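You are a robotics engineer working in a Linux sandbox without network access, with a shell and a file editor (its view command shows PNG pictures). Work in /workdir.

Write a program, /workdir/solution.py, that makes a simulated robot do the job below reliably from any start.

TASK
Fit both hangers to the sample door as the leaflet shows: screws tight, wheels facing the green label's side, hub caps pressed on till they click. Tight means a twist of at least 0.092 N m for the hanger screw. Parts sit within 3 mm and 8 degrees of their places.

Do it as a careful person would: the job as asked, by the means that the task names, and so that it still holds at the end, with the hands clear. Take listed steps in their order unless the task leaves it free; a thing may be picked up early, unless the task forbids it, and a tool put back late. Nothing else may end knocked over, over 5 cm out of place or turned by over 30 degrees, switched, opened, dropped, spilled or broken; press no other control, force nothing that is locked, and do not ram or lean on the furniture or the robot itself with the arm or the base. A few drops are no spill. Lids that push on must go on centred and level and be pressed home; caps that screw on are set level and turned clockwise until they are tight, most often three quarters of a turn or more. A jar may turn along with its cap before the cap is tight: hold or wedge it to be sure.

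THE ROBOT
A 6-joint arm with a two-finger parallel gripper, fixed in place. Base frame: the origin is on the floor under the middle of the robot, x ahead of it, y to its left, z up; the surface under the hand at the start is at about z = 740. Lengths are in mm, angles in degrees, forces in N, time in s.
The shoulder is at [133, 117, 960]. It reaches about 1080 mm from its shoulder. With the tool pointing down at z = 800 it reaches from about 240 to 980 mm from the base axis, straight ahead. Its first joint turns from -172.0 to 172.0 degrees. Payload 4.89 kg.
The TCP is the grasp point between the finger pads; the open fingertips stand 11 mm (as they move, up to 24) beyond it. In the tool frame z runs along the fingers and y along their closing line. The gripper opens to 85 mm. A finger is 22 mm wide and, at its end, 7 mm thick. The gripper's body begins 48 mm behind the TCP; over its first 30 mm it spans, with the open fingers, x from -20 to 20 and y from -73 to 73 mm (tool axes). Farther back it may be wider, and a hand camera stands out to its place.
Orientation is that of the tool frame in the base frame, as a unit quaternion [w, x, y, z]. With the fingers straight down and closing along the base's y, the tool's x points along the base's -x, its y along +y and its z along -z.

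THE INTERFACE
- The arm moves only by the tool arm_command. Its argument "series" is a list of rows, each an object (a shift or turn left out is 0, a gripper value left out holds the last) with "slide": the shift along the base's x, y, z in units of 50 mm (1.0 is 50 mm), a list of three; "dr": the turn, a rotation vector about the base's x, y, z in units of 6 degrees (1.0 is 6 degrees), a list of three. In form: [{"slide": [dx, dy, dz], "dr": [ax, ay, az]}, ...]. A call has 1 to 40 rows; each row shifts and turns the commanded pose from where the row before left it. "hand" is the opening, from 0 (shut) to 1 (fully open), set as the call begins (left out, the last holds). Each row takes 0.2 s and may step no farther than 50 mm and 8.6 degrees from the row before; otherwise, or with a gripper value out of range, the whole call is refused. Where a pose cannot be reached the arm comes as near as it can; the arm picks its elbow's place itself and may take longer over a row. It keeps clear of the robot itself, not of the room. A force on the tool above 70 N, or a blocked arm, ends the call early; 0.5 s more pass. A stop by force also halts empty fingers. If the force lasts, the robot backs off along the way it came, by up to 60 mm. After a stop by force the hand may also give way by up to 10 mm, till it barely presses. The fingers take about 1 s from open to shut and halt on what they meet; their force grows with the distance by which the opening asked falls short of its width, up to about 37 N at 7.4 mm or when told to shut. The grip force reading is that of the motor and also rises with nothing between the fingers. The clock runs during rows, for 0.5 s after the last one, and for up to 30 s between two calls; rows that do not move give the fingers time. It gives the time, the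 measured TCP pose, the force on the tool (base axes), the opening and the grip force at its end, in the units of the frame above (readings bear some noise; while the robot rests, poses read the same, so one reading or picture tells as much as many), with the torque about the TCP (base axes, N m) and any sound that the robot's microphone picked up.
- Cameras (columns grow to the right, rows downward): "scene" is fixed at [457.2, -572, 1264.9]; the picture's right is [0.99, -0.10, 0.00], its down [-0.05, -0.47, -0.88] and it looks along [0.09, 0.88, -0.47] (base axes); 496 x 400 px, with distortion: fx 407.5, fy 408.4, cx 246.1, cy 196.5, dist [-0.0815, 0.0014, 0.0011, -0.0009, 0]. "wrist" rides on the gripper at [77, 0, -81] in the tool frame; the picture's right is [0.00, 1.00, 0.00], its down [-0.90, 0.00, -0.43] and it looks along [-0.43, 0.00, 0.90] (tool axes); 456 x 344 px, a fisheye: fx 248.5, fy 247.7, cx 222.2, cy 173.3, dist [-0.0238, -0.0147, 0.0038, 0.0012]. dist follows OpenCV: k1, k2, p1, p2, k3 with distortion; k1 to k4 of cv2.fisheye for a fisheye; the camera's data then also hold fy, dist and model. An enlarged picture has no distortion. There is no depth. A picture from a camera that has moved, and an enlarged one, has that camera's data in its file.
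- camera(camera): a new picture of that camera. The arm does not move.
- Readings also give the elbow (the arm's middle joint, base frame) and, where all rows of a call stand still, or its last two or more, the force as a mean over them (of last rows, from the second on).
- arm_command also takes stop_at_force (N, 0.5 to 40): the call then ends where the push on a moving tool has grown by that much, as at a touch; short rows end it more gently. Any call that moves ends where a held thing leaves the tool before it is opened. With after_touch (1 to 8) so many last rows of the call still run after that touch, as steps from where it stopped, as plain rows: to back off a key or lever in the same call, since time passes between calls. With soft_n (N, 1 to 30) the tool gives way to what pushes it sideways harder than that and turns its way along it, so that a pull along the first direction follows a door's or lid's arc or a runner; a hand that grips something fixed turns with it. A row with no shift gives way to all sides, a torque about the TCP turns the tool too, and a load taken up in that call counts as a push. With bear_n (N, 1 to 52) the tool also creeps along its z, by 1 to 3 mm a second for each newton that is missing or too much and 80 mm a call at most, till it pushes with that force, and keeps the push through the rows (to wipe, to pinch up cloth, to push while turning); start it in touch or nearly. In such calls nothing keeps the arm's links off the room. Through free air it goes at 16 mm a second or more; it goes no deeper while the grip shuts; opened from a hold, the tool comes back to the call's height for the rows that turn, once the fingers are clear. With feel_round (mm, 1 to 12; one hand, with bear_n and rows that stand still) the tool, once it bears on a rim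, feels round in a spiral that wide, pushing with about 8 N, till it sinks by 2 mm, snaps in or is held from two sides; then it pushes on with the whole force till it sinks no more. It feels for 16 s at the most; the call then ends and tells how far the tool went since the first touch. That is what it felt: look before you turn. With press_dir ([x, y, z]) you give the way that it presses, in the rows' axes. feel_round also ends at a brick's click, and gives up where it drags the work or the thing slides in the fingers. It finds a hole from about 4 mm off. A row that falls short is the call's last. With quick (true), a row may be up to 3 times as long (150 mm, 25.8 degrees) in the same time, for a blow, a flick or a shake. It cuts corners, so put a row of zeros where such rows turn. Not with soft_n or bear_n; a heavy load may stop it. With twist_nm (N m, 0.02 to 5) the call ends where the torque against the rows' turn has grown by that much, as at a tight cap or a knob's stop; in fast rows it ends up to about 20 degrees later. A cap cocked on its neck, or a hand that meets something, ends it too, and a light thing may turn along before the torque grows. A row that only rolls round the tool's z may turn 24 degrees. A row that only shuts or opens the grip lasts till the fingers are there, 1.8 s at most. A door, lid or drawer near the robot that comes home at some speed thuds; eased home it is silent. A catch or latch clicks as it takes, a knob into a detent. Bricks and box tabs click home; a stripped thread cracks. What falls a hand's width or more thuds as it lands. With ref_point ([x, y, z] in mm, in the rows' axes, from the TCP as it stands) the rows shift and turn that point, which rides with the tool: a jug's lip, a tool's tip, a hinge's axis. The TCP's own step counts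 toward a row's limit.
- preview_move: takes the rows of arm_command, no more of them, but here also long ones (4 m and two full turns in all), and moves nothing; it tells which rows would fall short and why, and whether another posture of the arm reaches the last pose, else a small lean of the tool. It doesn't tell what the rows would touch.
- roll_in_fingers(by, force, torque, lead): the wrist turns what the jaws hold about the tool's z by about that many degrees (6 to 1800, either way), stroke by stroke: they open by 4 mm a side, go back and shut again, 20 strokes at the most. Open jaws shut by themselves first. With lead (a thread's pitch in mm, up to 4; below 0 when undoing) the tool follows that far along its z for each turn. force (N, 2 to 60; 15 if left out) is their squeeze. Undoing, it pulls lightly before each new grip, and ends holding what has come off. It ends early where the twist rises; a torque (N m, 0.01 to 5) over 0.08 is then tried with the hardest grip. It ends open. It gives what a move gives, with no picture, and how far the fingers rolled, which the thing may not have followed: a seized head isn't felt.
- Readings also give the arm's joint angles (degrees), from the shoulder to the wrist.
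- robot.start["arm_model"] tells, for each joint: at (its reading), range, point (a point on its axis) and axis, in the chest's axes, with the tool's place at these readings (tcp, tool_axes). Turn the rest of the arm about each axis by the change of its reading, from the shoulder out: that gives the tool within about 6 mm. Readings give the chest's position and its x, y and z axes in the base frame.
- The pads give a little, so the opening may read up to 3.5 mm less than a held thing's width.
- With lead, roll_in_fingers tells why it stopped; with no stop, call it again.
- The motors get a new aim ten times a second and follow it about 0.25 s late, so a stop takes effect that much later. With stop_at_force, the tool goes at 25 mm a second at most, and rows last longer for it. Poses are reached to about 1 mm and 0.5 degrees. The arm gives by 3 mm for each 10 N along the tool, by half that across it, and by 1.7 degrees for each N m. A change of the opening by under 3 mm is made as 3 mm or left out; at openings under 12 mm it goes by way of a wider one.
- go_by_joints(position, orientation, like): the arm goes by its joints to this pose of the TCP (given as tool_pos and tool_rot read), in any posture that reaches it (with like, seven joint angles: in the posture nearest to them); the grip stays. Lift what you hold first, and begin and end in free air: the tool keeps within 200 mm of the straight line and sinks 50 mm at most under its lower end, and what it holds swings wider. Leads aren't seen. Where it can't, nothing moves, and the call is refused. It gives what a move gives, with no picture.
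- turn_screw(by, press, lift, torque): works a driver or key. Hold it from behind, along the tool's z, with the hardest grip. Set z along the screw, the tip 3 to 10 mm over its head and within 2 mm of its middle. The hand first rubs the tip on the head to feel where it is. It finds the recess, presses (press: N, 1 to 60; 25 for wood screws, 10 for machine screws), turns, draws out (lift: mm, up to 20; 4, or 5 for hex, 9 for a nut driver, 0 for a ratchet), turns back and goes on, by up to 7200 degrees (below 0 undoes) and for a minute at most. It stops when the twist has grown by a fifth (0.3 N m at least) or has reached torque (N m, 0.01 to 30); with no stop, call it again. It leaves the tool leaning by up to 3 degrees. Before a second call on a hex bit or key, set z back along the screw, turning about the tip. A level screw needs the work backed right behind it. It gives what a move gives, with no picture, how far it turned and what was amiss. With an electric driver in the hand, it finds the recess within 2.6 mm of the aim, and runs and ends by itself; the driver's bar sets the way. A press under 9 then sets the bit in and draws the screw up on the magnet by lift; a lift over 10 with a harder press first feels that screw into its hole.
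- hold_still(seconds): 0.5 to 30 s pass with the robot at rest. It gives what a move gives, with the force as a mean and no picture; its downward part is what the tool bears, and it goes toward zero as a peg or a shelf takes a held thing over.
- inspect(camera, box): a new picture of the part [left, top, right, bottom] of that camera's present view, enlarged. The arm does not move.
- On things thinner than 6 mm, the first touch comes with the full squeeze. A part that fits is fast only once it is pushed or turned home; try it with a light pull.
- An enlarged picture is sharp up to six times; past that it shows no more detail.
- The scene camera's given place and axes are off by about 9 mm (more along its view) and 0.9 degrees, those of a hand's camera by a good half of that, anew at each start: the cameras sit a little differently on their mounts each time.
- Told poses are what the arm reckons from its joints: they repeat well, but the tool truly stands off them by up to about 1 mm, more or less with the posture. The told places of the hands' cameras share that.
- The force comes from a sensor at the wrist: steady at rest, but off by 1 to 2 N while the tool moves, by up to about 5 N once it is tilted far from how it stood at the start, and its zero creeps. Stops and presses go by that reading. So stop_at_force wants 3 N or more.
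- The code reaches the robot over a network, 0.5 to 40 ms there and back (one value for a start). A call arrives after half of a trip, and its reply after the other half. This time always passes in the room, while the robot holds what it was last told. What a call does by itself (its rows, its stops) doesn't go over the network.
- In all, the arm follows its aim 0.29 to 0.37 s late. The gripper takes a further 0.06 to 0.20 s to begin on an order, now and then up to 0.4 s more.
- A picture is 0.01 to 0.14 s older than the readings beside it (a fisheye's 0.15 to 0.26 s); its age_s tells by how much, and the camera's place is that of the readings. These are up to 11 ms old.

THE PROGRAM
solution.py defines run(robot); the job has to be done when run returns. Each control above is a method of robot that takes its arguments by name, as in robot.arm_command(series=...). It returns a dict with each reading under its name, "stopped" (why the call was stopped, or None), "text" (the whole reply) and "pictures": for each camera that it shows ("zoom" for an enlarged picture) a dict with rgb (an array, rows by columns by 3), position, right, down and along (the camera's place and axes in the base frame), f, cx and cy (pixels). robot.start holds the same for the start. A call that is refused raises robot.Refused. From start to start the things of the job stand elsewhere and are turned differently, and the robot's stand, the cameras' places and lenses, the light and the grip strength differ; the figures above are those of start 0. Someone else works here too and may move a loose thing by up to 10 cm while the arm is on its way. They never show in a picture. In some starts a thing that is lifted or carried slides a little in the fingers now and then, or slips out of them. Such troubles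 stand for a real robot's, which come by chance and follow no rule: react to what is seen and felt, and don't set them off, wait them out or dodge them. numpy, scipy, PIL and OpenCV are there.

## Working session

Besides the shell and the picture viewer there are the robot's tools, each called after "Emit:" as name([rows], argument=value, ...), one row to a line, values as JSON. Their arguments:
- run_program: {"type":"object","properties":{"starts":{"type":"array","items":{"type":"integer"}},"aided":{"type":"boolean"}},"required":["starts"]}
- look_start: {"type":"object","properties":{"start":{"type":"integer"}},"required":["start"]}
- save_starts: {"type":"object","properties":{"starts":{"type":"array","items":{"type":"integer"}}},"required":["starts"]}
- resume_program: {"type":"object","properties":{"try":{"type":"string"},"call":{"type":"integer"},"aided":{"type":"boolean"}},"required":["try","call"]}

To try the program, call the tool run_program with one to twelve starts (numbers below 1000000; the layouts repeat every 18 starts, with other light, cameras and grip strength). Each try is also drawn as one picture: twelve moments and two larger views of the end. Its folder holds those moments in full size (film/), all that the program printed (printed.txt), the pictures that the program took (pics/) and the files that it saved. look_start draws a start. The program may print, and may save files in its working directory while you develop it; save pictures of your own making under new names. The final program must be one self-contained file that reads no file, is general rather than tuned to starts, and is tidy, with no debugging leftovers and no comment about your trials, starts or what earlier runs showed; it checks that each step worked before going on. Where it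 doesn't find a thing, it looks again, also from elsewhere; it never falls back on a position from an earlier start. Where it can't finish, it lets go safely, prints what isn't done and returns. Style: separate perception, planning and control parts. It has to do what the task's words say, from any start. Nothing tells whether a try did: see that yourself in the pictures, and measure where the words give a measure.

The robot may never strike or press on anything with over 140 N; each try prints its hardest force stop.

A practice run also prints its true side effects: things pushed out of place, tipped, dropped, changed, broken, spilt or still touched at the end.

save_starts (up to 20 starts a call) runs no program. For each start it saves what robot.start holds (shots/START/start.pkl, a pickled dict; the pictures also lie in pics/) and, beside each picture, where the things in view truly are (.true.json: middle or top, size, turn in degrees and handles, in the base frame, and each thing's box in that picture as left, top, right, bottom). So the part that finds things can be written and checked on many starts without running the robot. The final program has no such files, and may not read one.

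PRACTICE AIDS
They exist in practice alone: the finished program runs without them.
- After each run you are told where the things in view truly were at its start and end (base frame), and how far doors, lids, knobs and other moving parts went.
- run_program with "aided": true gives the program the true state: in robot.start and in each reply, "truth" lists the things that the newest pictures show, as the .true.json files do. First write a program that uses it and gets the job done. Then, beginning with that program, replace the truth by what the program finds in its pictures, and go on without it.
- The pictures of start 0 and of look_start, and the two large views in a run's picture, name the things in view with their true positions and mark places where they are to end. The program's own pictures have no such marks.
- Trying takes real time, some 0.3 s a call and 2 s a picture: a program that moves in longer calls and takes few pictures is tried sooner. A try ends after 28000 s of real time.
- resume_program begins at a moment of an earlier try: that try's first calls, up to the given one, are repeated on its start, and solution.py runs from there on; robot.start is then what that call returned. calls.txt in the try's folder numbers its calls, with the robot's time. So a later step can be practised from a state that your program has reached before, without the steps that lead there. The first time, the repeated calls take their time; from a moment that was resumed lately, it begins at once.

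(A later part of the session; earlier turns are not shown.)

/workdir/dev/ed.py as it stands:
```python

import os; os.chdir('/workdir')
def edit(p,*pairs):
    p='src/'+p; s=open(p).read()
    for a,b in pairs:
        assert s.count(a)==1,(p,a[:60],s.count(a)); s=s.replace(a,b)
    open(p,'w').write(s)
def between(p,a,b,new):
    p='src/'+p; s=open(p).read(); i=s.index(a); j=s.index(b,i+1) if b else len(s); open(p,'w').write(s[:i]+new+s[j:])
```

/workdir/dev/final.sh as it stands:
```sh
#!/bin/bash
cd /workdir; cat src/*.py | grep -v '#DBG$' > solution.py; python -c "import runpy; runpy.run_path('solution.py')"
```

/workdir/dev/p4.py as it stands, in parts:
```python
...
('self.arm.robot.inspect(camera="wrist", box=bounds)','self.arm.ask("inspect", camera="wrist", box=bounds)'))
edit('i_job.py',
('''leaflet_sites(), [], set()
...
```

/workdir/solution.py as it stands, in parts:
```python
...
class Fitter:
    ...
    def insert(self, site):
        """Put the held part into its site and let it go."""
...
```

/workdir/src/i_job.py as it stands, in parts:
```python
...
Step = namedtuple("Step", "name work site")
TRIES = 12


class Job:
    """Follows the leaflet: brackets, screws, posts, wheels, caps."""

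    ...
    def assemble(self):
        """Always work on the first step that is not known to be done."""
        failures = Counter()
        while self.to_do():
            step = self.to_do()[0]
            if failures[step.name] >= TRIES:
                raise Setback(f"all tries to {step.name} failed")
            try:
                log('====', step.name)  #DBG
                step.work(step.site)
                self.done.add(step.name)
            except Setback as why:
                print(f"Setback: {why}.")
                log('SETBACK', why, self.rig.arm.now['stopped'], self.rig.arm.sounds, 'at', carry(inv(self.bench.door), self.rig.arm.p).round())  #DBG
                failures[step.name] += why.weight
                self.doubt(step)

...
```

View /tmp/a.png

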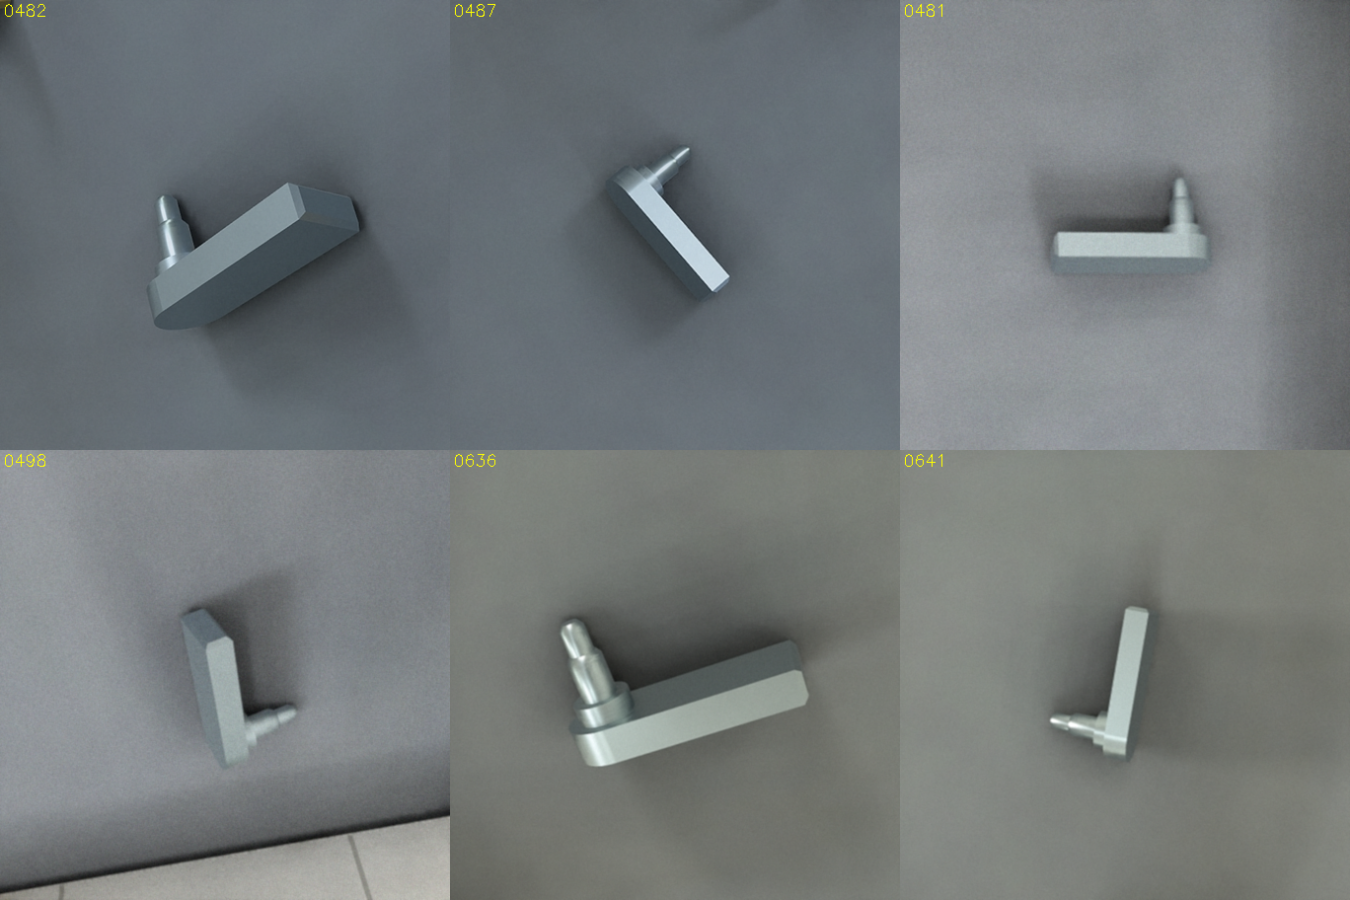

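```bash
cd /workdir && python - <<'E'
import sys; sys.path.insert(0,'dev')
from ed import *
edit('i_job.py',('''TRIES = 12
''','''TRIES = 12

# A picture or a plan with nothing usable in it counts as a setback, too.
MISHAPS = (Setback, ValueError, IndexError, cv2.error)
'''),('''            except Setback as why:
                print(f"Setback''','''            except MISHAPS as why:
                print(f"Setback'''),('failures[step.name] += why.weight','failures[step.name] += getattr(why, "weight", 1)'),
('''        except Setback as why:
            print(f"Stopped''','''        except MISHAPS as why:
            print(f"Stopped'''))
E
dev/final.sh && cp solution.py dev/final_v1.py && md5sum solution.py && grep -nE "DBG|open\(|pickle|truth|[^.]log\(|describe" solution.py; grep -n "#" solution.py | grep -v "=====" | cut -c1-150
```

```text
a54e402dce492fd2089c794858495b32  solution.py
19:# Geometry: poses are 4 x 4 matrices, lengths mm, angles degrees
229:# The things of the job
234:# The door has its origin midway between the floors of its recesses, x along it and y toward the label's side.
245:# The part of the table, round the door, that is searched; and where the arm does not go.
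249:# The leaflet has its origin at the middle of its foot and leans back, away from y.
272:# The driver has its origin at the tip, and its way bar along x.
314:# Things that lie about and are to stay where they are.
322:# Where a part goes: its pose on the door, the way and depth that it goes in, the site of what takes it,
323:# the side play at the mouth, the forces with which it is tried, how far short of its place it may be seen,
324:# and the point of it that is pressed if it stands shorter.
443:# Perception: pictures and the fitting of shapes to their edges
681:# Perception: finding the things
991:# Planning: the arm's joints, clearances and routes
1205:# Planning: how to hold a part
1211:LAYING_LEANS = (-33, 60)  # with the camera below and above the fingers
1213:# G: the part's pose in the tool frame; gap: the height of the pads' lowest corner over the table.
1439:# Control: the arm and its camera
1442:GIVE = np.diag([0.15, 0.15, 0.3])  # mm for each N, in the tool frame
1645:# Control: looking round
1896:# Control: handling the parts
2141:# Control: the electric driver
2267:# The job
2273:# A picture or a plan with nothing usable in it counts as a setback, too.
```

Emit:
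run_program(starts=[102,103,104,105,106,107,108,109,110,111,112,113])

```text
start 102: the program ran to its end; ended at 1830 s after 1198 calls; force stops 0; side effects: none; picture: runs/054_start102/film.png
truly, at the start (base frame, mm): hanger bracket middle [557.0, 718.0, 753.0], turned -105.0 degrees; axle post middle [659.0, 629.0, 755.0], turned 33.0 degrees; nylon wheel middle [473.0, 465.0, 745.0], turned 179.0 degrees; hanger bracket middle [724.0, 717.0, 753.0], turned 92.0 degrees; axle post middle [619.0, 435.0, 755.0], turned 146.0 degrees; nylon wheel middle [549.0, 180.0, 745.0], turned 145.0 degrees; hanger screw middle [596.0, 262.0, 743.0], turned -109.0 degrees; hanger screw middle [520.0, 215.0, 743.0], turned 125.0 degrees; hanger screw middle [505.0, 102.0, 743.0], turned 153.0 degrees; hanger screw middle [623.0, 349.0, 743.0], turned -162.0 degrees; hub cap middle [565.0, 449.0, 745.0], turned -173.0 degrees; electric cross screwdriver middle [781.0, 104.0, 899.0], turned -94.0 degrees; way bar (green end pushed in: it drives in; red: o middle [776.0, 104.0, 848.0], slid to 5.0 (shut -5.0, open 5.0); screw block middle [620.0, 140.0, 750.0], turned -90.0 degrees; rubber door stop middle [635.0, -60.0, 750.0], turned -90.0 degrees; electric cross screwdriver shaft middle [782.0, 104.0, 795.0], turned to -0.0 degrees (shut 0.0, open 360.0)
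truly, at the end (base frame, mm): hanger bracket middle [685.0, 295.0, 855.0], turned -90.0 degrees; axle post middle [674.0, 526.0, 872.0], turned -90.0 degrees; nylon wheel middle [671.0, 526.0, 888.0], turned 76.0 degrees; hanger bracket middle [685.0, 525.0, 855.0], turned 90.0 degrees; axle post middle [674.0, 296.0, 872.0], turned -90.0 degrees; nylon wheel middle [671.0, 296.0, 889.0], turned -90.0 degrees; hanger screw middle [685.0, 497.0, 839.0], turned -140.0 degrees; hanger screw middle [685.0, 323.0, 839.0], turned -76.0 degrees; hub cap middle [660.0, 296.0, 889.0], turned 90.0 degrees; hanger screw middle [685.0, 267.0, 839.0], turned -145.0 degrees; hanger screw middle [685.0, 553.0, 839.0], turned -60.0 degrees; hub cap middle [660.0, 526.0, 889.0], turned 91.0 degrees; electric cross screwdriver middle [782.0, 106.0, 899.0], turned -94.0 degrees; way bar (green end pushed in: it drives in; red: o middle [777.0, 106.0, 848.0], slid to 5.0 (shut -5.0, open 5.0); screw block middle [620.0, 140.0, 750.0], turned -90.0 degrees; electric cross screwdriver shaft middle [782.0, 104.0, 795.0], turned to -9003.7 degrees (shut 0.0, open 360.0)
truly, parts that move: way bar (green end pushed in: it drives in; red: o slides from -5 (shut) to 5 (open) mm: 5 at the start, 5 to 5 on the way, 5 at the end; electric cross screwdriver shaft turns from 0 (shut) to 360 (open) degrees: -0 at the start, -9003.7 to -0 on the way, -9003.7 at the end; fittings box lid flap turns from 90 (shut) to 0 (open) degrees: 0 at the start, 0 to 0 on the way, 0 at the end; fittings box right lid wing turns from 90 (shut) to 0 (open) degrees: 0 at the start, 0 to 0 on the way, 0 at the end
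Setback: a move was cut short.
Setback: a screw cannot be laid right.
Setback: a move was cut short.
Both hangers are fitted.

start 103: the program ran to its end; ended at 1572 s after 1017 calls; force stops 0; side effects: none; picture: runs/054_start103/film.png
truly, at the start (base frame, mm): hanger bracket middle [872.0, -41.0, 753.0], turned 168.0 degrees; axle post middle [742.0, -220.0, 755.0], turned 157.0 degrees; nylon wheel middle [1005.0, -134.0, 745.0], turned -9.0 degrees; hanger bracket middle [764.0, -50.0, 753.0], turned -60.0 degrees; axle post middle [662.0, -90.0, 755.0], turned -13.0 degrees; hub cap middle [536.0, -297.0, 745.0], turned -21.0 degrees; hub cap middle [465.0, -406.0, 745.0], turned 5.0 degrees
truly, at the end (base frame, mm): hanger bracket middle [856.0, -184.0, 855.0], turned -135.0 degrees; axle post middle [848.0, -175.0, 872.0], turned -135.0 degrees; nylon wheel middle [684.0, -336.0, 888.0], turned 45.0 degrees; hanger bracket middle [694.0, -346.0, 855.0], turned -135.0 degrees; axle post middle [686.0, -338.0, 872.0], turned -135.0 degrees; nylon wheel middle [846.0, -174.0, 888.0], turned -135.0 degrees; hanger screw middle [875.0, -164.0, 839.0], turned 40.0 degrees; hanger screw middle [713.0, -326.0, 839.0], turned -5.0 degrees; hub cap middle [838.0, -166.0, 889.0], turned 45.0 degrees; hanger screw middle [836.0, -203.0, 839.0], turned 175.0 degrees; hanger screw middle [673.0, -366.0, 839.0], turned -154.0 degrees; hub cap middle [676.0, -328.0, 889.0], turned 46.0 degrees; electric cross screwdriver middle [687.0, -566.0, 899.0], turned -113.0 degrees; way bar (green end pushed in: it drives in; red: o middle [681.0, -565.0, 849.0], slid to 5.0 (shut -5.0, open 5.0); screw block middle [538.0, -410.0, 750.0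], turned -135.0 degrees; electric cross screwdriver shaft middle [685.0, -567.0, 795.0], turned to -8910.8 degrees (shut 0.0, open 360.0)
truly, parts that move: way bar (green end pushed in: it drives in; red: o slides from -5 (shut) to 5 (open) mm: 5 at the start, 5 to 5 on the way, 5 at the end; electric cross screwdriver shaft turns from 0 (shut) to 360 (open) degrees: -0 at the start, -8910.8 to -0 on the way, -8910.8 at the end; fittings box lid flap turns from 90 (shut) to 0 (open) degrees: 0 at the start, 0 to 0 on the way, 0 at the end
Setback: a screw has been moved.
Both hangers are fitted.

start 104: the program ran to its end; ended at 1660 s after 1073 calls; force stops 0; side effects: none; picture: runs/054_start104/film.png
truly, at the start (base frame, mm): hanger bracket middle [648.0, 725.0, 753.0], turned -52.0 degrees; axle post middle [449.0, 713.0, 755.0], turned -79.0 degrees; nylon wheel middle [512.0, 437.0, 745.0], turned 20.0 degrees; hanger bracket middle [629.0, 642.0, 753.0], turned -16.0 degrees; axle post middle [457.0, 578.0, 755.0], turned 78.0 degrees; nylon wheel middle [715.0, 401.0, 745.0], turned -180.0 degrees; hub cap middle [588.0, 328.0, 745.0], turned -145.0 degrees; hub cap middle [473.0, 246.0, 745.0], turned 72.0 degrees; electric cross screwdriver middle [710.0, 99.0, 899.0], turned -55.0 degrees; screw block middle [570.0, 140.0, 750.0], turned -90.0 degrees
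truly, at the end (base frame, mm): hanger bracket middle [635.0, 295.0, 855.0], turned -90.0 degrees; axle post middle [623.0, 295.0, 872.0], turned -90.0 degrees; nylon wheel middle [621.0, 525.0, 889.0], turned -90.0 degrees; hanger bracket middle [635.0, 525.0, 855.0], turned -90.0 degrees; axle post middle [624.0, 525.0, 872.0], turned -90.0 degrees; nylon wheel middle [621.0, 295.0, 888.0], turned 90.0 degrees; hanger screw middle [635.0, 497.0, 839.0], turned -113.0 degrees; hanger screw middle [635.0, 267.0, 839.0], turned -109.0 degrees; hub cap middle [610.0, 525.0, 889.0], turned 90.0 degrees; hanger screw middle [635.0, 323.0, 839.0], turned -79.0 degrees; hanger screw middle [635.0, 553.0, 839.0], turned 84.0 degrees; hub cap middle [610.0, 295.0, 889.0], turned 90.0 degrees; electric cross screwdriver middle [710.0, 103.0, 899.0], turned -55.0 degrees; way bar (green end pushed in: it drives in; red: o middle [707.0, 99.0, 849.0], slid to 5.0 (shut -5.0, open 5.0); screw block middle [570.0, 140.0, 750.0], turned -90.0 degrees; electric cross screwdriver shaft middle [711.0, 100.0, 795.0], turned to -8947.3 degrees (shut 0.0, open 360.0)
truly, parts that move: way bar (green end pushed in: it drives in; red: o slides from -5 (shut) to 5 (open) mm: 5 at the start, 5 to 5 on the way, 5 at the end; electric cross screwdriver shaft turns from 0 (shut) to 360 (open) degrees: -0 at the start, -8947.3 to -0 on the way, -8947.3 at the end; fittings box lid flap turns from 90 (shut) to 0 (open) degrees: 0 at the start, 0 to 0 on the way, 0 at the end; fittings box left lid wing turns from 90 (shut) to 0 (open) degrees: 0 at the start, 0 to 0 on the way, 0 at the end; fittings box right lid wing turns from 90 (shut) to 0 (open) degrees: 0 at the start, 0 to 0 on the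 way, 0 at the end; fittings box lid turns from 90 (shut) to 0 (open) degrees: 0 at the start, 0 to 0 on the way, 0 at the end
Setback: a bracket slipped.
Setback: a move was cut short.
Setback: the fingers missed a cap.
Both hangers are fitted.

start 105: the program ran to its end; ended at 1444 s after 936 calls; force stops 0; side effects: none; picture: runs/054_start105/film.png
truly, at the start (base frame, mm): hanger bracket middle [692.0, 699.0, 753.0], turned -94.0 degrees; axle post middle [691.0, 595.0, 755.0], turned 85.0 degrees; nylon wheel middle [454.0, 222.0, 745.0], turned -26.0 degrees; hanger bracket middle [567.0, 610.0, 753.0], turned -110.0 degrees; axle post middle [463.0, 368.0, 755.0], turned -128.0 degrees; nylon wheel middle [520.0, 176.0, 745.0], turned 4.0 degrees; hanger screw middle [483.0, 3.0, 743.0], turned 115.0 degrees; hanger screw middle [505.0, 71.0, 743.0], turned 123.0 degrees; hub cap middle [560.0, 538.0, 745.0], turned 65.0 degrees; hanger screw middle [564.0, 128.0, 743.0], turned -95.0 degrees; hanger screw middle [517.0, -86.0, 743.0], turned 158.0 degrees; hub cap middle [583.0, 371.0, 745.0], turned 112.0 degrees; electric cross screwdriver middle [687.0, -26.0, 899.0], turned -100.0 degrees; way bar (green end pushed in: it drives in; red: o middle [682.0, -26.0, 848.0], slid to 5.0 (shut -5.0, open 5.0); electric cross screwdriver shaft middle [687.0, -27.0, 795.0], turned to -0.0 degrees (shut 0.0, open 360.0); tool block middle [688.0, -27.0, 775.0], turned -100.0 degrees
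truly, at the end (base frame, mm): hanger bracket middle [635.0, 195.0, 855.0], turned 90.0 degrees; axle post middle [624.0, 425.0, 872.0], turned -90.0 degrees; nylon wheel middle [621.0, 425.0, 888.0], turned -90.0 degrees; hanger bracket middle [635.0, 425.0, 855.0], turned -90.0 degrees; axle post middle [624.0, 195.0, 872.0], turned -90.0 degrees; nylon wheel middle [621.0, 195.0, 889.0], turned -90.0 degrees; hanger screw middle [635.0, 223.0, 839.0], turned 37.0 degrees; hanger screw middle [635.0, 397.0, 839.0], turned -111.0 degrees; hub cap middle [610.0, 195.0, 889.0], turned -90.0 degrees; hanger screw middle [635.0, 453.0, 839.0], turned 84.0 degrees; hanger screw middle [635.0, 167.0, 839.0], turned -140.0 degrees; hub cap middle [610.0, 425.0, 889.0], turned -90.0 degrees; electric cross screwdriver middle [689.0, -25.0, 899.0], turned -100.0 degrees; way bar (green end pushed in: it drives in; red: o middle [684.0, -25.0, 848.0], slid to 5.0 (shut -5.0, open 5.0); screw block middle [570.0, 40.0, 750.0], turned -90.0 degrees; electric cross screwdriver shaft middle [688.0, -27.0, 795.0], turned to -9034.8 degrees (shut 0.0, open 360.0)
truly, parts that move: way bar (green end pushed in: it drives in; red: o slides from -5 (shut) to 5 (open) mm: 5 at the start, 5 to 5 on the way, 5 at the end; electric cross screwdriver shaft turns from 0 (shut) to 360 (open) degrees: -0 at the start, -9034.8 to -0 on the way, -9034.8 at the end; fittings box lid flap turns from 90 (shut) to 0 (open) degrees: 0 at the start, 0 to 0 on the way, 0 at the end
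Setback: a move was cut short.
Both hangers are fitted.

start 106: the program ran to its end; ended at 1528 s after 1006 calls; force stops 0; side effects: none; picture: runs/054_start106/film.png
truly, at the start (base frame, mm): hanger bracket middle [718.0, 730.0, 753.0], turned 163.0 degrees; axle post middle [530.0, 529.0, 755.0], turned -56.0 degrees; hanger bracket middle [578.0, 621.0, 753.0], turned -15.0 degrees; axle post middle [594.0, 485.0, 755.0], turned 1.0 degrees; nylon wheel middle [569.0, 196.0, 745.0], turned 176.0 degrees; hanger screw middle [660.0, 257.0, 743.0], turned -165.0 degrees; hanger screw middle [605.0, 418.0, 743.0], turned 128.0 degrees; hub cap middle [582.0, 130.0, 745.0], turned 63.0 degrees; hanger screw middle [554.0, 62.0, 743.0], turned 84.0 degrees; hanger screw middle [626.0, 174.0, 743.0], turned 145.0 degrees; hub cap middle [581.0, 276.0, 745.0], turned 99.0 degrees; electric cross screwdriver middle [788.0, 62.0, 899.0], turned -127.0 degrees; way bar (green end pushed in: it drives in; red: o middle [785.0, 65.0, 848.0], slid to 5.0 (shut -5.0, open 5.0); screw block middle [670.0, 40.0, 750.0], turned -90.0 degrees; electric cross screwdriver shaft middle [789.0, 62.0, 795.0], turned to -0.0 degrees (shut 0.0, open 360.0); tool block middle [789.0, 62.0, 775.0], turned -127.0 degrees
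truly, at the end (base frame, mm): hanger bracket middle [735.0, 195.0, 855.0], turned -90.0 degrees; axle post middle [723.0, 196.0, 872.0], turned -90.0 degrees; nylon wheel middle [721.0, 425.0, 888.0], turned -113.0 degrees; hanger bracket middle [735.0, 425.0, 855.0], turned 90.0 degrees; axle post middle [724.0, 425.0, 872.0], turned -90.0 degrees; nylon wheel middle [721.0, 196.0, 888.0], turned 90.0 degrees; hanger screw middle [735.0, 397.0, 839.0], turned 67.0 degrees; hanger screw middle [735.0, 453.0, 839.0], turned 54.0 degrees; hub cap middle [710.0, 196.0, 889.0], turned -90.0 degrees; hanger screw middle [735.0, 167.0, 839.0], turned -155.0 degrees; hanger screw middle [735.0, 223.0, 839.0], turned 42.0 degrees; hub cap middle [710.0, 425.0, 889.0], turned 90.0 degrees; electric cross screwdriver middle [788.0, 61.0, 899.0], turned -127.0 degrees; way bar (green end pushed in: it drives in; red: o middle [784.0, 65.0, 848.0], slid to 5.0 (shut -5.0, open 5.0); electric cross screwdriver shaft middle [789.0, 62.0, 795.0], turned to -9009.2 degrees (shut 0.0, open 360.0); tool block middle [789.0, 62.0, 775.0], turned -127.0 degrees
truly, parts that move: way bar (green end pushed in: it drives in; red: o slides from -5 (shut) to 5 (open) mm: 5 at the start, 5 to 5 on the way, 5 at the end; electric cross screwdriver shaft turns from 0 (shut) to 360 (open) degrees: -0 at the start, -9009.2 to -0 on the way, -9009.2 at the end; fittings box lid flap turns from 90 (shut) to 0 (open) degrees: 0 at the start, 0 to 0 on the way, 0 at the end; fittings box left lid wing turns from 90 (shut) to 0 (open) degrees: 0 at the start, 0 to 0 on the way, 0 at the end
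Setback: a move was cut short.
Both hangers are fitted.

start 107: the program ran to its end; ended at 1386 s after 891 calls; force stops 0; side effects: none; picture: runs/054_start107/film.png
truly, at the start (base frame, mm): hanger bracket middle [721.0, 628.0, 753.0], turned 35.0 degrees; axle post middle [486.0, 400.0, 755.0], turned 25.0 degrees; hanger bracket middle [418.0, 510.0, 753.0], turned -138.0 degrees; axle post middle [689.0, 413.0, 755.0], turned -172.0 degrees; nylon wheel middle [474.0, 273.0, 745.0], turned -61.0 degrees; hanger screw middle [677.0, -43.0, 743.0], turned -73.0 degrees; hanger screw middle [370.0, 197.0, 743.0], turned -164.0 degrees; hub cap middle [379.0, 351.0, 745.0], turned -70.0 degrees; hanger screw middle [607.0, 120.0, 743.0], turned 58.0 degrees; hanger screw middle [506.0, 184.0, 744.0], turned -177.0 degrees; hub cap middle [424.0, 269.0, 745.0], turned -133.0 degrees; electric cross screwdriver middle [751.0, 104.0, 899.0], turned -61.0 degrees; rubber door stop middle [535.0, -110.0, 750.0], turned -90.0 degrees; pull handle middle [660.0, -110.0, 750.0], turned -2.0 degrees; way bar (green end pushed in: it drives in; red: o middle [747.0, 101.0, 848.0], slid to 5.0 (shut -5.0, open 5.0); fittings box lid flap middle [527.0, -223.0, 741.0], turned to 0.0 degrees (shut 90.0, open 0.0)
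truly, at the end (base frame, mm): hanger bracket middle [585.0, 245.0, 855.0], turned -90.0 degrees; axle post middle [573.0, 245.0, 872.0], turned -90.0 degrees; nylon wheel middle [571.0, 475.0, 888.0], turned -90.0 degrees; hanger bracket middle [585.0, 475.0, 855.0], turned -90.0 degrees; axle post middle [574.0, 475.0, 872.0], turned -90.0 degrees; nylon wheel middle [571.0, 245.0, 888.0], turned -85.0 degrees; hanger screw middle [585.0, 217.0, 839.0], turned -111.0 degrees; hanger screw middle [585.0, 273.0, 839.0], turned 40.0 degrees; hub cap middle [560.0, 475.0, 889.0], turned -90.0 degrees; hanger screw middle [585.0, 447.0, 839.0], turned -130.0 degrees; hanger screw middle [585.0, 503.0, 839.0], turned 40.0 degrees; hub cap middle [560.0, 245.0, 889.0], turned -90.0 degrees; electric cross screwdriver middle [751.0, 105.0, 899.0], turned -61.0 degrees; screw block middle [520.0, 90.0, 750.0], turned -90.0 degrees; way bar (green end pushed in: it drives in; red: o middle [747.0, 102.0, 848.0], slid to 5.0 (shut -5.0, open 5.0); electric cross screwdriver shaft middle [752.0, 104.0, 795.0], turned to -8956.0 degrees (shut 0.0, open 360.0)
truly, parts that move: way bar (green end pushed in: it drives in; red: o slides from -5 (shut) to 5 (open) mm: 5 at the start, 5 to 5 on the way, 5 at the end; fittings box lid flap turns from 90 (shut) to 0 (open) degrees: 0 at the start, 0 to 0 on the way, 0 at the end; electric cross screwdriver shaft turns from 0 (shut) to 360 (open) degrees: -0 at the start, -8956 to -0 on the way, -8956 at the end; fittings box left lid wing turns from 90 (shut) to 0 (open) degrees: 0 at the start, 0 to 0 on the way, 0 at the end; fittings box lid turns from 90 (shut) to 0 (open) degrees: 0 at the start, 0 to 0 on the way, 0 at the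 end
Both hangers are fitted.

start 108: the program ran to its end; ended at 1801 s after 1132 calls; force stops 0; side effects: none; picture: runs/054_start108/film.png
truly, at the start (base frame, mm): hanger bracket middle [578.0, 464.0, 753.0], turned 155.0 degrees; axle post middle [796.0, 518.0, 755.0], turned 99.0 degrees; nylon wheel middle [649.0, 615.0, 745.0], turned -91.0 degrees; hanger bracket middle [592.0, 227.0, 753.0], turned -94.0 degrees; axle post middle [582.0, 323.0, 755.0], turned -138.0 degrees; nylon wheel middle [767.0, 451.0, 745.0], turned 10.0 degrees; hanger screw middle [497.0, -36.0, 743.0], turned -115.0 degrees; hanger screw middle [476.0, 311.0, 743.0], turned 75.0 degrees; hub cap middle [750.0, 223.0, 745.0], turned -22.0 degrees; hanger screw middle [550.0, -101.0, 743.0], turned 173.0 degrees; hub cap middle [841.0, 152.0, 745.0], turned 164.0 degrees; screw block middle [620.0, -10.0, 750.0], turned -90.0 degrees; electric cross screwdriver middle [856.0, -28.0, 899.0], turned -73.0 degrees; rubber door stop middle [635.0, -210.0, 750.0], turned -90.0 degrees; way bar (green end pushed in: it drives in; red: o middle [851.0, -29.0, 848.0], slid to 5.0 (shut -5.0, open 5.0); pull handle middle [760.0, -210.0, 750.0], turned -2.0 degrees
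truly, at the end (base frame, mm): hanger bracket middle [685.0, 375.0, 855.0], turned -90.0 degrees; axle post middle [674.0, 145.0, 872.0], turned -90.0 degrees; nylon wheel middle [671.0, 145.0, 889.0], turned -90.0 degrees; hanger bracket middle [685.0, 145.0, 855.0], turned -90.0 degrees; axle post middle [674.0, 375.0, 872.0], turned -90.0 degrees; nylon wheel middle [671.0, 375.0, 889.0], turned 90.0 degrees; hanger screw middle [685.0, 173.0, 839.0], turned 101.0 degrees; hanger screw middle [685.0, 347.0, 839.0], turned -110.0 degrees; hub cap middle [660.0, 375.0, 889.0], turned -90.0 degrees; hanger screw middle [685.0, 117.0, 839.0], turned -142.0 degrees; hanger screw middle [685.0, 403.0, 839.0], turned 40.0 degrees; hub cap middle [660.0, 145.0, 889.0], turned -90.0 degrees; screw block middle [620.0, -10.0, 750.0], turned -90.0 degrees; electric cross screwdriver middle [855.0, -30.0, 899.0], turned -73.0 degrees; way bar (green end pushed in: it drives in; red: o middle [851.0, -30.0, 848.0], slid to 5.0 (shut -5.0, open 5.0); electric cross screwdriver shaft middle [856.0, -28.0, 795.0], turned to -8939.5 degrees (shut 0.0, open 360.0)
truly, parts that move: way bar (green end pushed in: it drives in; red: o slides from -5 (shut) to 5 (open) mm: 5 at the start, 5 to 5 on the way, 5 at the end; electric cross screwdriver shaft turns from 0 (shut) to 360 (open) degrees: -0 at the start, -8939.5 to -0 on the way, -8939.5 at the end; fittings box lid flap turns from 90 (shut) to 0 (open) degrees: 0 at the start, 0 to 0 on the way, 0 at the end; fittings box left lid wing turns from 90 (shut) to 0 (open) degrees: 0 at the start, 0 to 0 on the way, 0 at the end
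Setback: the fingers missed a bracket.
Setback: a bracket slipped.
Setback: a move was cut short.
Setback: a screw slipped.
Setback: a move was cut short.
Both hangers are fitted.

start 109: the program ran to its end; ended at 1817 s after 1154 calls; force stops 0; side effects: none; picture: runs/054_start109/film.png
truly, at the start (base frame, mm): hanger bracket middle [673.0, 639.0, 753.0], turned 60.0 degrees; axle post middle [779.0, 337.0, 755.0], turned -132.0 degrees; nylon wheel middle [601.0, 457.0, 745.0], turned -41.0 degrees; hanger bracket middle [590.0, 377.0, 753.0], turned -145.0 degrees; axle post middle [502.0, 483.0, 755.0], turned 8.0 degrees; nylon wheel middle [646.0, 232.0, 745.0], turned -78.0 degrees; hanger screw middle [527.0, 242.0, 743.0], turned 82.0 degrees; hanger screw middle [845.0, 23.0, 743.0], turned 108.0 degrees; hub cap middle [693.0, 329.0, 745.0], turned 100.0 degrees; hanger screw middle [636.0, 123.0, 744.0], turned -175.0 degrees; hanger screw middle [577.0, 82.0, 743.0], turned -178.0 degrees; hub cap middle [672.0, 281.0, 745.0], turned -19.0 degrees
truly, at the end (base frame, mm): hanger bracket middle [735.0, 195.0, 855.0], turned -90.0 degrees; axle post middle [723.0, 426.0, 872.0], turned -90.0 degrees; nylon wheel middle [721.0, 426.0, 889.0], turned 90.0 degrees; hanger bracket middle [735.0, 425.0, 855.0], turned -90.0 degrees; axle post middle [723.0, 195.0, 872.0], turned -90.0 degrees; nylon wheel middle [721.0, 195.0, 888.0], turned 89.0 degrees; hanger screw middle [735.0, 453.0, 839.0], turned 86.0 degrees; hanger screw middle [735.0, 167.0, 839.0], turned 41.0 degrees; hub cap middle [710.0, 426.0, 889.0], turned -90.0 degrees; hanger screw middle [735.0, 397.0, 839.0], turned -139.0 degrees; hanger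 screw middle [735.0, 223.0, 839.0], turned 70.0 degrees; hub cap middle [710.0, 195.0, 889.0], turned 90.0 degrees; electric cross screwdriver middle [844.0, 135.0, 899.0], turned -86.0 degrees; way bar (green end pushed in: it drives in; red: o middle [839.0, 136.0, 848.0], slid to 5.0 (shut -5.0, open 5.0); electric cross screwdriver shaft middle [844.0, 138.0, 795.0], turned to -8843.8 degrees (shut 0.0, open 360.0); tool block middle [845.0, 138.0, 775.0], turned -86.0 degrees
truly, parts that move: way bar (green end pushed in: it drives in; red: o slides from -5 (shut) to 5 (open) mm: 5 at the start, 5 to 5 on the way, 5 at the end; electric cross screwdriver shaft turns from 0 (shut) to 360 (open) degrees: -0 at the start, -8843.8 to -0 on the way, -8843.8 at the end; fittings box lid flap turns from 90 (shut) to 0 (open) degrees: 0 at the start, 0 to 0 on the way, 0 at the end
Setback: a screw slid in the fingers.
Setback: a move was cut short.
Setback: the fingers missed a screw.
Both hangers are fitted.

start 110: the program ran to its end; ended at 1354 s after 941 calls; force stops 0; side effects: none; picture: runs/054_start110/film.png
truly, at the start (base frame, mm): hanger bracket middle [555.0, 429.0, 753.0], turned 4.0 degrees; axle post middle [670.0, 418.0, 755.0], turned 43.0 degrees; nylon wheel middle [405.0, -31.0, 745.0], turned 131.0 degrees; hanger bracket middle [620.0, 513.0, 753.0], turned -60.0 degrees; axle post middle [509.0, 154.0, 755.0], turned 47.0 degrees; nylon wheel middle [626.0, 236.0, 745.0], turned -80.0 degrees; hanger screw middle [384.0, 55.0, 743.0], turned 45.0 degrees; hanger screw middle [409.0, 87.0, 743.0], turned 139.0 degrees; hub cap middle [513.0, 31.0, 745.0], turned -68.0 degrees; hanger screw middle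 [449.0, 111.0, 744.0], turned -75.0 degrees; hub cap middle [376.0, 253.0, 745.0], turned -39.0 degrees; electric cross screwdriver middle [749.0, -76.0, 899.0], turned -105.0 degrees; way bar (green end pushed in: it drives in; red: o middle [744.0, -74.0, 848.0], slid to 5.0 (shut -5.0, open 5.0); screw block middle [520.0, -60.0, 750.0], turned -90.0 degrees; tool block middle [750.0, -76.0, 775.0], turned -105.0 degrees; rubber door stop middle [535.0, -260.0, 750.0], turned -90.0 degrees
truly, at the end (base frame, mm): hanger bracket middle [585.0, 325.0, 855.0], turned 90.0 degrees; axle post middle [573.0, 325.0, 872.0], turned -90.0 degrees; nylon wheel middle [570.0, 95.0, 888.0], turned 90.0 degrees; hanger bracket middle [585.0, 95.0, 855.0], turned -90.0 degrees; axle post middle [573.0, 95.0, 872.0], turned -90.0 degrees; nylon wheel middle [571.0, 325.0, 889.0], turned -90.0 degrees; hanger screw middle [585.0, 67.0, 839.0], turned -107.0 degrees; hanger screw middle [585.0, 123.0, 839.0], turned 41.0 degrees; hub cap middle [559.0, 95.0, 889.0], turned 90.0 degrees; hanger screw middle [585.0, 297.0, 839.0], turned -116.0 degrees; hanger screw middle [585.0, 353.0, 839.0], turned 70.0 degrees; hub cap middle [560.0, 325.0, 889.0], turned -90.0 degrees; electric cross screwdriver middle [750.0, -74.0, 899.0], turned -105.0 degrees; screw block middle [520.0, -60.0, 750.0], turned -90.0 degrees; way bar (green end pushed in: it drives in; red: o middle [745.0, -73.0, 848.0], slid to 5.0 (shut -5.0, open 5.0); electric cross screwdriver shaft middle [750.0, -76.0, 795.0], turned to -8954.0 degrees (shut 0.0, open 360.0)
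truly, parts that move: way bar (green end pushed in: it drives in; red: o slides from -5 (shut) to 5 (open) mm: 5 at the start, 5 to 5 on the way, 5 at the end; electric cross screwdriver shaft turns from 0 (shut) to 360 (open) degrees: -0 at the start, -8954 to -0 on the way, -8954 at the end
Both hangers are fitted.

start 111: the program ran to its end; ended at 1369 s after 877 calls; force stops 0; side effects: none; picture: runs/054_start111/film.png
truly, at the start (base frame, mm): hanger bracket middle [832.0, 405.0, 753.0], turned -67.0 degrees; axle post middle [581.0, 395.0, 755.0], turned 73.0 degrees; nylon wheel middle [736.0, 505.0, 745.0], turned -74.0 degrees; hanger bracket middle [646.0, 269.0, 753.0], turned 80.0 degrees; axle post middle [682.0, 557.0, 755.0], turned 96.0 degrees; nylon wheel middle [564.0, 47.0, 745.0], turned 156.0 degrees; hanger screw middle [567.0, 201.0, 743.0], turned -174.0 degrees; hanger screw middle [590.0, 143.0, 743.0], turned 70.0 degrees; hub cap middle [517.0, 135.0, 745.0], turned 73.0 degrees; hanger screw middle [579.0, 306.0, 743.0], turned -115.0 degrees; hub cap middle [646.0, 382.0, 745.0], turned -36.0 degrees; electric cross screwdriver middle [809.0, 30.0, 899.0], turned -119.0 degrees; way bar (green end pushed in: it drives in; red: o middle [805.0, 32.0, 848.0], slid to 5.0 (shut -5.0, open 5.0); screw block middle [670.0, -10.0, 750.0], turned -90.0 degrees; rubber door stop middle [685.0, -210.0, 750.0], turned -90.0 degrees; tool block middle [810.0, 29.0, 775.0], turned -119.0 degrees
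truly, at the end (base frame, mm): hanger bracket middle [735.0, 375.0, 855.0], turned -90.0 degrees; axle post middle [723.0, 375.0, 872.0], turned -90.0 degrees; nylon wheel middle [721.0, 375.0, 889.0], turned 90.0 degrees; hanger bracket middle [735.0, 145.0, 855.0], turned 90.0 degrees; axle post middle [724.0, 145.0, 872.0], turned -90.0 degrees; nylon wheel middle [721.0, 145.0, 888.0], turned 90.0 degrees; hanger screw middle [735.0, 347.0, 839.0], turned -113.0 degrees; hanger screw middle [735.0, 173.0, 839.0], turned 72.0 degrees; hub cap middle [710.0, 145.0, 889.0], turned 90.0 degrees; hanger screw middle [735.0, 117.0, 839.0], turned -155.0 degrees; hanger screw middle [735.0, 403.0, 839.0], turned 41.0 degrees; hub cap middle [710.0, 375.0, 889.0], turned 90.0 degrees; electric cross screwdriver middle [810.0, 31.0, 899.0], turned -118.0 degrees; way bar (green end pushed in: it drives in; red: o middle [805.0, 33.0, 848.0], slid to 5.0 (shut -5.0, open 5.0); tool block middle [810.0, 29.0, 775.0], turned -119.0 degrees; screw block middle [670.0, -10.0, 750.0], turned -90.0 degrees
truly, parts that move: way bar (green end pushed in: it drives in; red: o slides from -5 (shut) to 5 (open) mm: 5 at the start, 5 to 5 on the way, 5 at the end; electric cross screwdriver shaft turns from 0 (shut) to 360 (open) degrees: -0 at the start, -8908.7 to -0 on the way, -8908.7 at the end
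Setback: a bracket slid in the fingers.
Setback: a move was cut short.
Both hangers are fitted.

start 112: the program ran to its end; ended at 1960 s after 1245 calls; force stops 0; side effects: none; picture: runs/054_start112/film.png
truly, at the start (base frame, mm): hanger bracket middle [590.0, 541.0, 753.0], turned 106.0 degrees; axle post middle [761.0, 619.0, 755.0], turned 131.0 degrees; nylon wheel middle [581.0, 390.0, 745.0], turned 76.0 degrees; hanger bracket middle [595.0, 662.0, 753.0], turned 77.0 degrees; axle post middle [734.0, 713.0, 755.0], turned -119.0 degrees; nylon wheel middle [544.0, 295.0, 745.0], turned -4.0 degrees; hanger screw middle [480.0, 284.0, 743.0], turned 63.0 degrees; hanger screw middle [473.0, 327.0, 743.0], turned -113.0 degrees; hub cap middle [522.0, 201.0, 745.0], turned -86.0 degrees; hanger screw middle [590.0, 12.0, 743.0], turned -128.0 degrees; hanger screw middle [589.0, 281.0, 744.0], turned -97.0 degrees; hub cap middle [501.0, 111.0, 745.0], turned -163.0 degrees; electric cross screwdriver middle [731.0, 109.0, 899.0], turned -69.0 degrees; rubber door stop middle [635.0, -60.0, 750.0], turned -90.0 degrees; way bar (green end pushed in: it drives in; red: o middle [726.0, 107.0, 848.0], slid to 5.0 (shut -5.0, open 5.0); fittings box lid flap middle [627.0, -173.0, 741.0], turned to 0.0 degrees (shut 90.0, open 0.0)
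truly, at the end (base frame, mm): hanger bracket middle [685.0, 525.0, 855.0], turned -90.0 degrees; axle post middle [673.0, 525.0, 872.0], turned -90.0 degrees; nylon wheel middle [670.0, 525.0, 889.0], turned -90.0 degrees; hanger bracket middle [685.0, 295.0, 855.0], turned -90.0 degrees; axle post middle [674.0, 295.0, 872.0], turned -90.0 degrees; nylon wheel middle [671.0, 295.0, 889.0], turned -90.0 degrees; hanger screw middle [685.0, 323.0, 839.0], turned 102.0 degrees; hanger screw middle [685.0, 497.0, 839.0], turned -80.0 degrees; hub cap middle [659.0, 525.0, 889.0], turned 90.0 degrees; hanger screw middle [685.0, 267.0, 839.0], turned -124.0 degrees; hanger screw middle [685.0, 553.0, 839.0], turned 83.0 degrees; hub cap middle [660.0, 294.0, 889.0], turned 90.0 degrees; electric cross screwdriver middle [729.0, 110.0, 899.0], turned -70.0 degrees; way bar (green end pushed in: it drives in; red: o middle [726.0, 107.0, 848.0], slid to 5.0 (shut -5.0, open 5.0); electric cross screwdriver shaft middle [731.0, 108.0, 795.0], turned to -8931.0 degrees (shut 0.0, open 360.0); screw block middle [620.0, 140.0, 750.0], turned -90.0 degrees
truly, parts that move: way bar (green end pushed in: it drives in; red: o slides from -5 (shut) to 5 (open) mm: 5 at the start, 5 to 5 on the way, 5 at the end; fittings box lid flap turns from 90 (shut) to 0 (open) degrees: 0 at the start, 0 to 0 on the way, 0 at the end; electric cross screwdriver shaft turns from 0 (shut) to 360 (open) degrees: -0 at the start, -8931 to -0 on the way, -8931 at the end
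Setback: a move was cut short.
Setback: a move was cut short.
Setback: a move was cut short.
Setback: a move was cut short.
Setback: a move was cut short.
Setback: a move was cut short.
Both hangers are fitted.

start 113: the program ran to its end; ended at 1568 s after 956 calls; force stops 0; side effects: none; picture: runs/054_start113/film.png
truly, at the start (base frame, mm): hanger bracket middle [946.0, -264.0, 753.0], turned -26.0 degrees; axle post middle [655.0, -238.0, 755.0], turned 2.0 degrees; nylon wheel middle [697.0, -442.0, 745.0], turned 26.0 degrees; hanger bracket middle [859.0, -326.0, 753.0], turned -16.0 degrees; axle post middle [768.0, 2.0, 755.0], turned -130.0 degrees; nylon wheel middle [737.0, -85.0, 745.0], turned 68.0 degrees; hanger screw middle [507.0, -230.0, 743.0], turned 136.0 degrees; hanger screw middle [476.0, -387.0, 743.0], turned 84.0 degrees; hub cap middle [445.0, -448.0, 745.0], turned 107.0 degrees; hanger screw middle [606.0, -403.0, 743.0], turned 118.0 degrees; hanger screw middle [561.0, -306.0, 744.0], turned -131.0 degrees; hub cap middle [787.0, -141.0, 745.0], turned -62.0 degrees; electric cross screwdriver middle [604.0, -529.0, 899.0], turned -133.0 degrees; screw block middle [538.0, -410.0, 750.0], turned -135.0 degrees; way bar (green end pushed in: it drives in; red: o middle [601.0, -526.0, 848.0], slid to 5.0 (shut -5.0, open 5.0); electric cross screwdriver shaft middle [605.0, -529.0, 795.0], turned to -0.0 degrees (shut 0.0, open 360.0)
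truly, at the end (base frame, mm): hanger bracket middle [856.0, -183.0, 855.0], turned -135.0 degrees; axle post middle [685.0, -339.0, 872.0], turned -135.0 degrees; nylon wheel middle [683.0, -337.0, 889.0], turned 45.0 degrees; hanger bracket middle [693.0, -347.0, 855.0], turned 45.0 degrees; axle post middle [848.0, -175.0, 872.0], turned -135.0 degrees; nylon wheel middle [846.0, -173.0, 888.0], turned 45.0 degrees; hanger screw middle [713.0, -326.0, 839.0], turned 26.0 degrees; hanger screw middle [673.0, -366.0, 839.0], turned -6.0 degrees; hub cap middle [675.0, -329.0, 889.0], turned 45.0 degrees; hanger screw middle [836.0, -203.0, 839.0], turned -156.0 degrees; hanger screw middle [875.0, -164.0, 839.0], turned 40.0 degrees; hub cap middle [838.0, -165.0, 889.0], turned 45.0 degrees; electric cross screwdriver middle [603.0, -530.0, 899.0], turned -133.0 degrees; way bar (green end pushed in: it drives in; red: o middle [600.0, -526.0, 848.0], slid to 5.0 (shut -5.0, open 5.0); screw block middle [538.0, -410.0, 750.0], turned -135.0 degrees; electric cross screwdriver shaft middle [605.0, -529.0, 795.0], turned to -8905.7 degrees (shut 0.0, open 360.0)
truly, parts that move: way bar (green end pushed in: it drives in; red: o slides from -5 (shut) to 5 (open) mm: 5 at the start, 5 to 5 on the way, 5 at the end; electric cross screwdriver shaft turns from 0 (shut) to 360 (open) degrees: -0 at the start, -8905.7 to -0 on the way, -8905.7 at the end
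Setback: a move was cut short.
Both hangers are fitted.
```

```bash
cd /workdir && md5sum solution.py dev/final_v1.py; ls runs/054_start112 runs/054_start112/film | head -30 | tr '\n' ' '; echo; wc runs/054_start112/calls.txt; grep -n -A3 turn_screw runs/054_start112/calls.txt | head -8 | cut -c1-260; grep -ciE "snap|click|left the tool" runs/054_start112/calls.txt; cat runs/054_start1*/printed.txt | sort | uniq -c | sort -rn
```

```text
a54e402dce492fd2089c794858495b32  solution.py
a54e402dce492fd2089c794858495b32  dev/final_v1.py
runs/054_start112: calls.txt film film.png pics printed.txt solution.py  runs/054_start112/film: 00_0s.png 01_53s.png 02_116s.png 03_184s.png 04_294s.png 05_467s.png 06_641s.png 07_830s.png 08_1049s.png 09_1295s.png 10_1598s.png 11_1960s.png 
 1245  4980 29562 runs/054_start112/calls.txt
594:594 880.3 s turn_screw
595-595 881.2 s arm_command
596-596 882.0 s arm_command
597-597 883.5 s arm_command
--
606:606 918.8 s turn_screw
607-607 919.6 s arm_command
608-608 920.5 s arm_command
0
     16 Setback: a move was cut short.
     12 Both hangers are fitted.
      2 Setback: a bracket slipped.
      1 Setback: the fingers missed a screw.
      1 Setback: the fingers missed a cap.
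      1 Setback: the fingers missed a bracket.
      1 Setback: a screw slipped.
      1 Setback: a screw slid in the fingers.
      1 Setback: a screw has been moved.
      1 Setback: a screw cannot be laid right.
      1 Setback: a bracket slid in the fingers.
```

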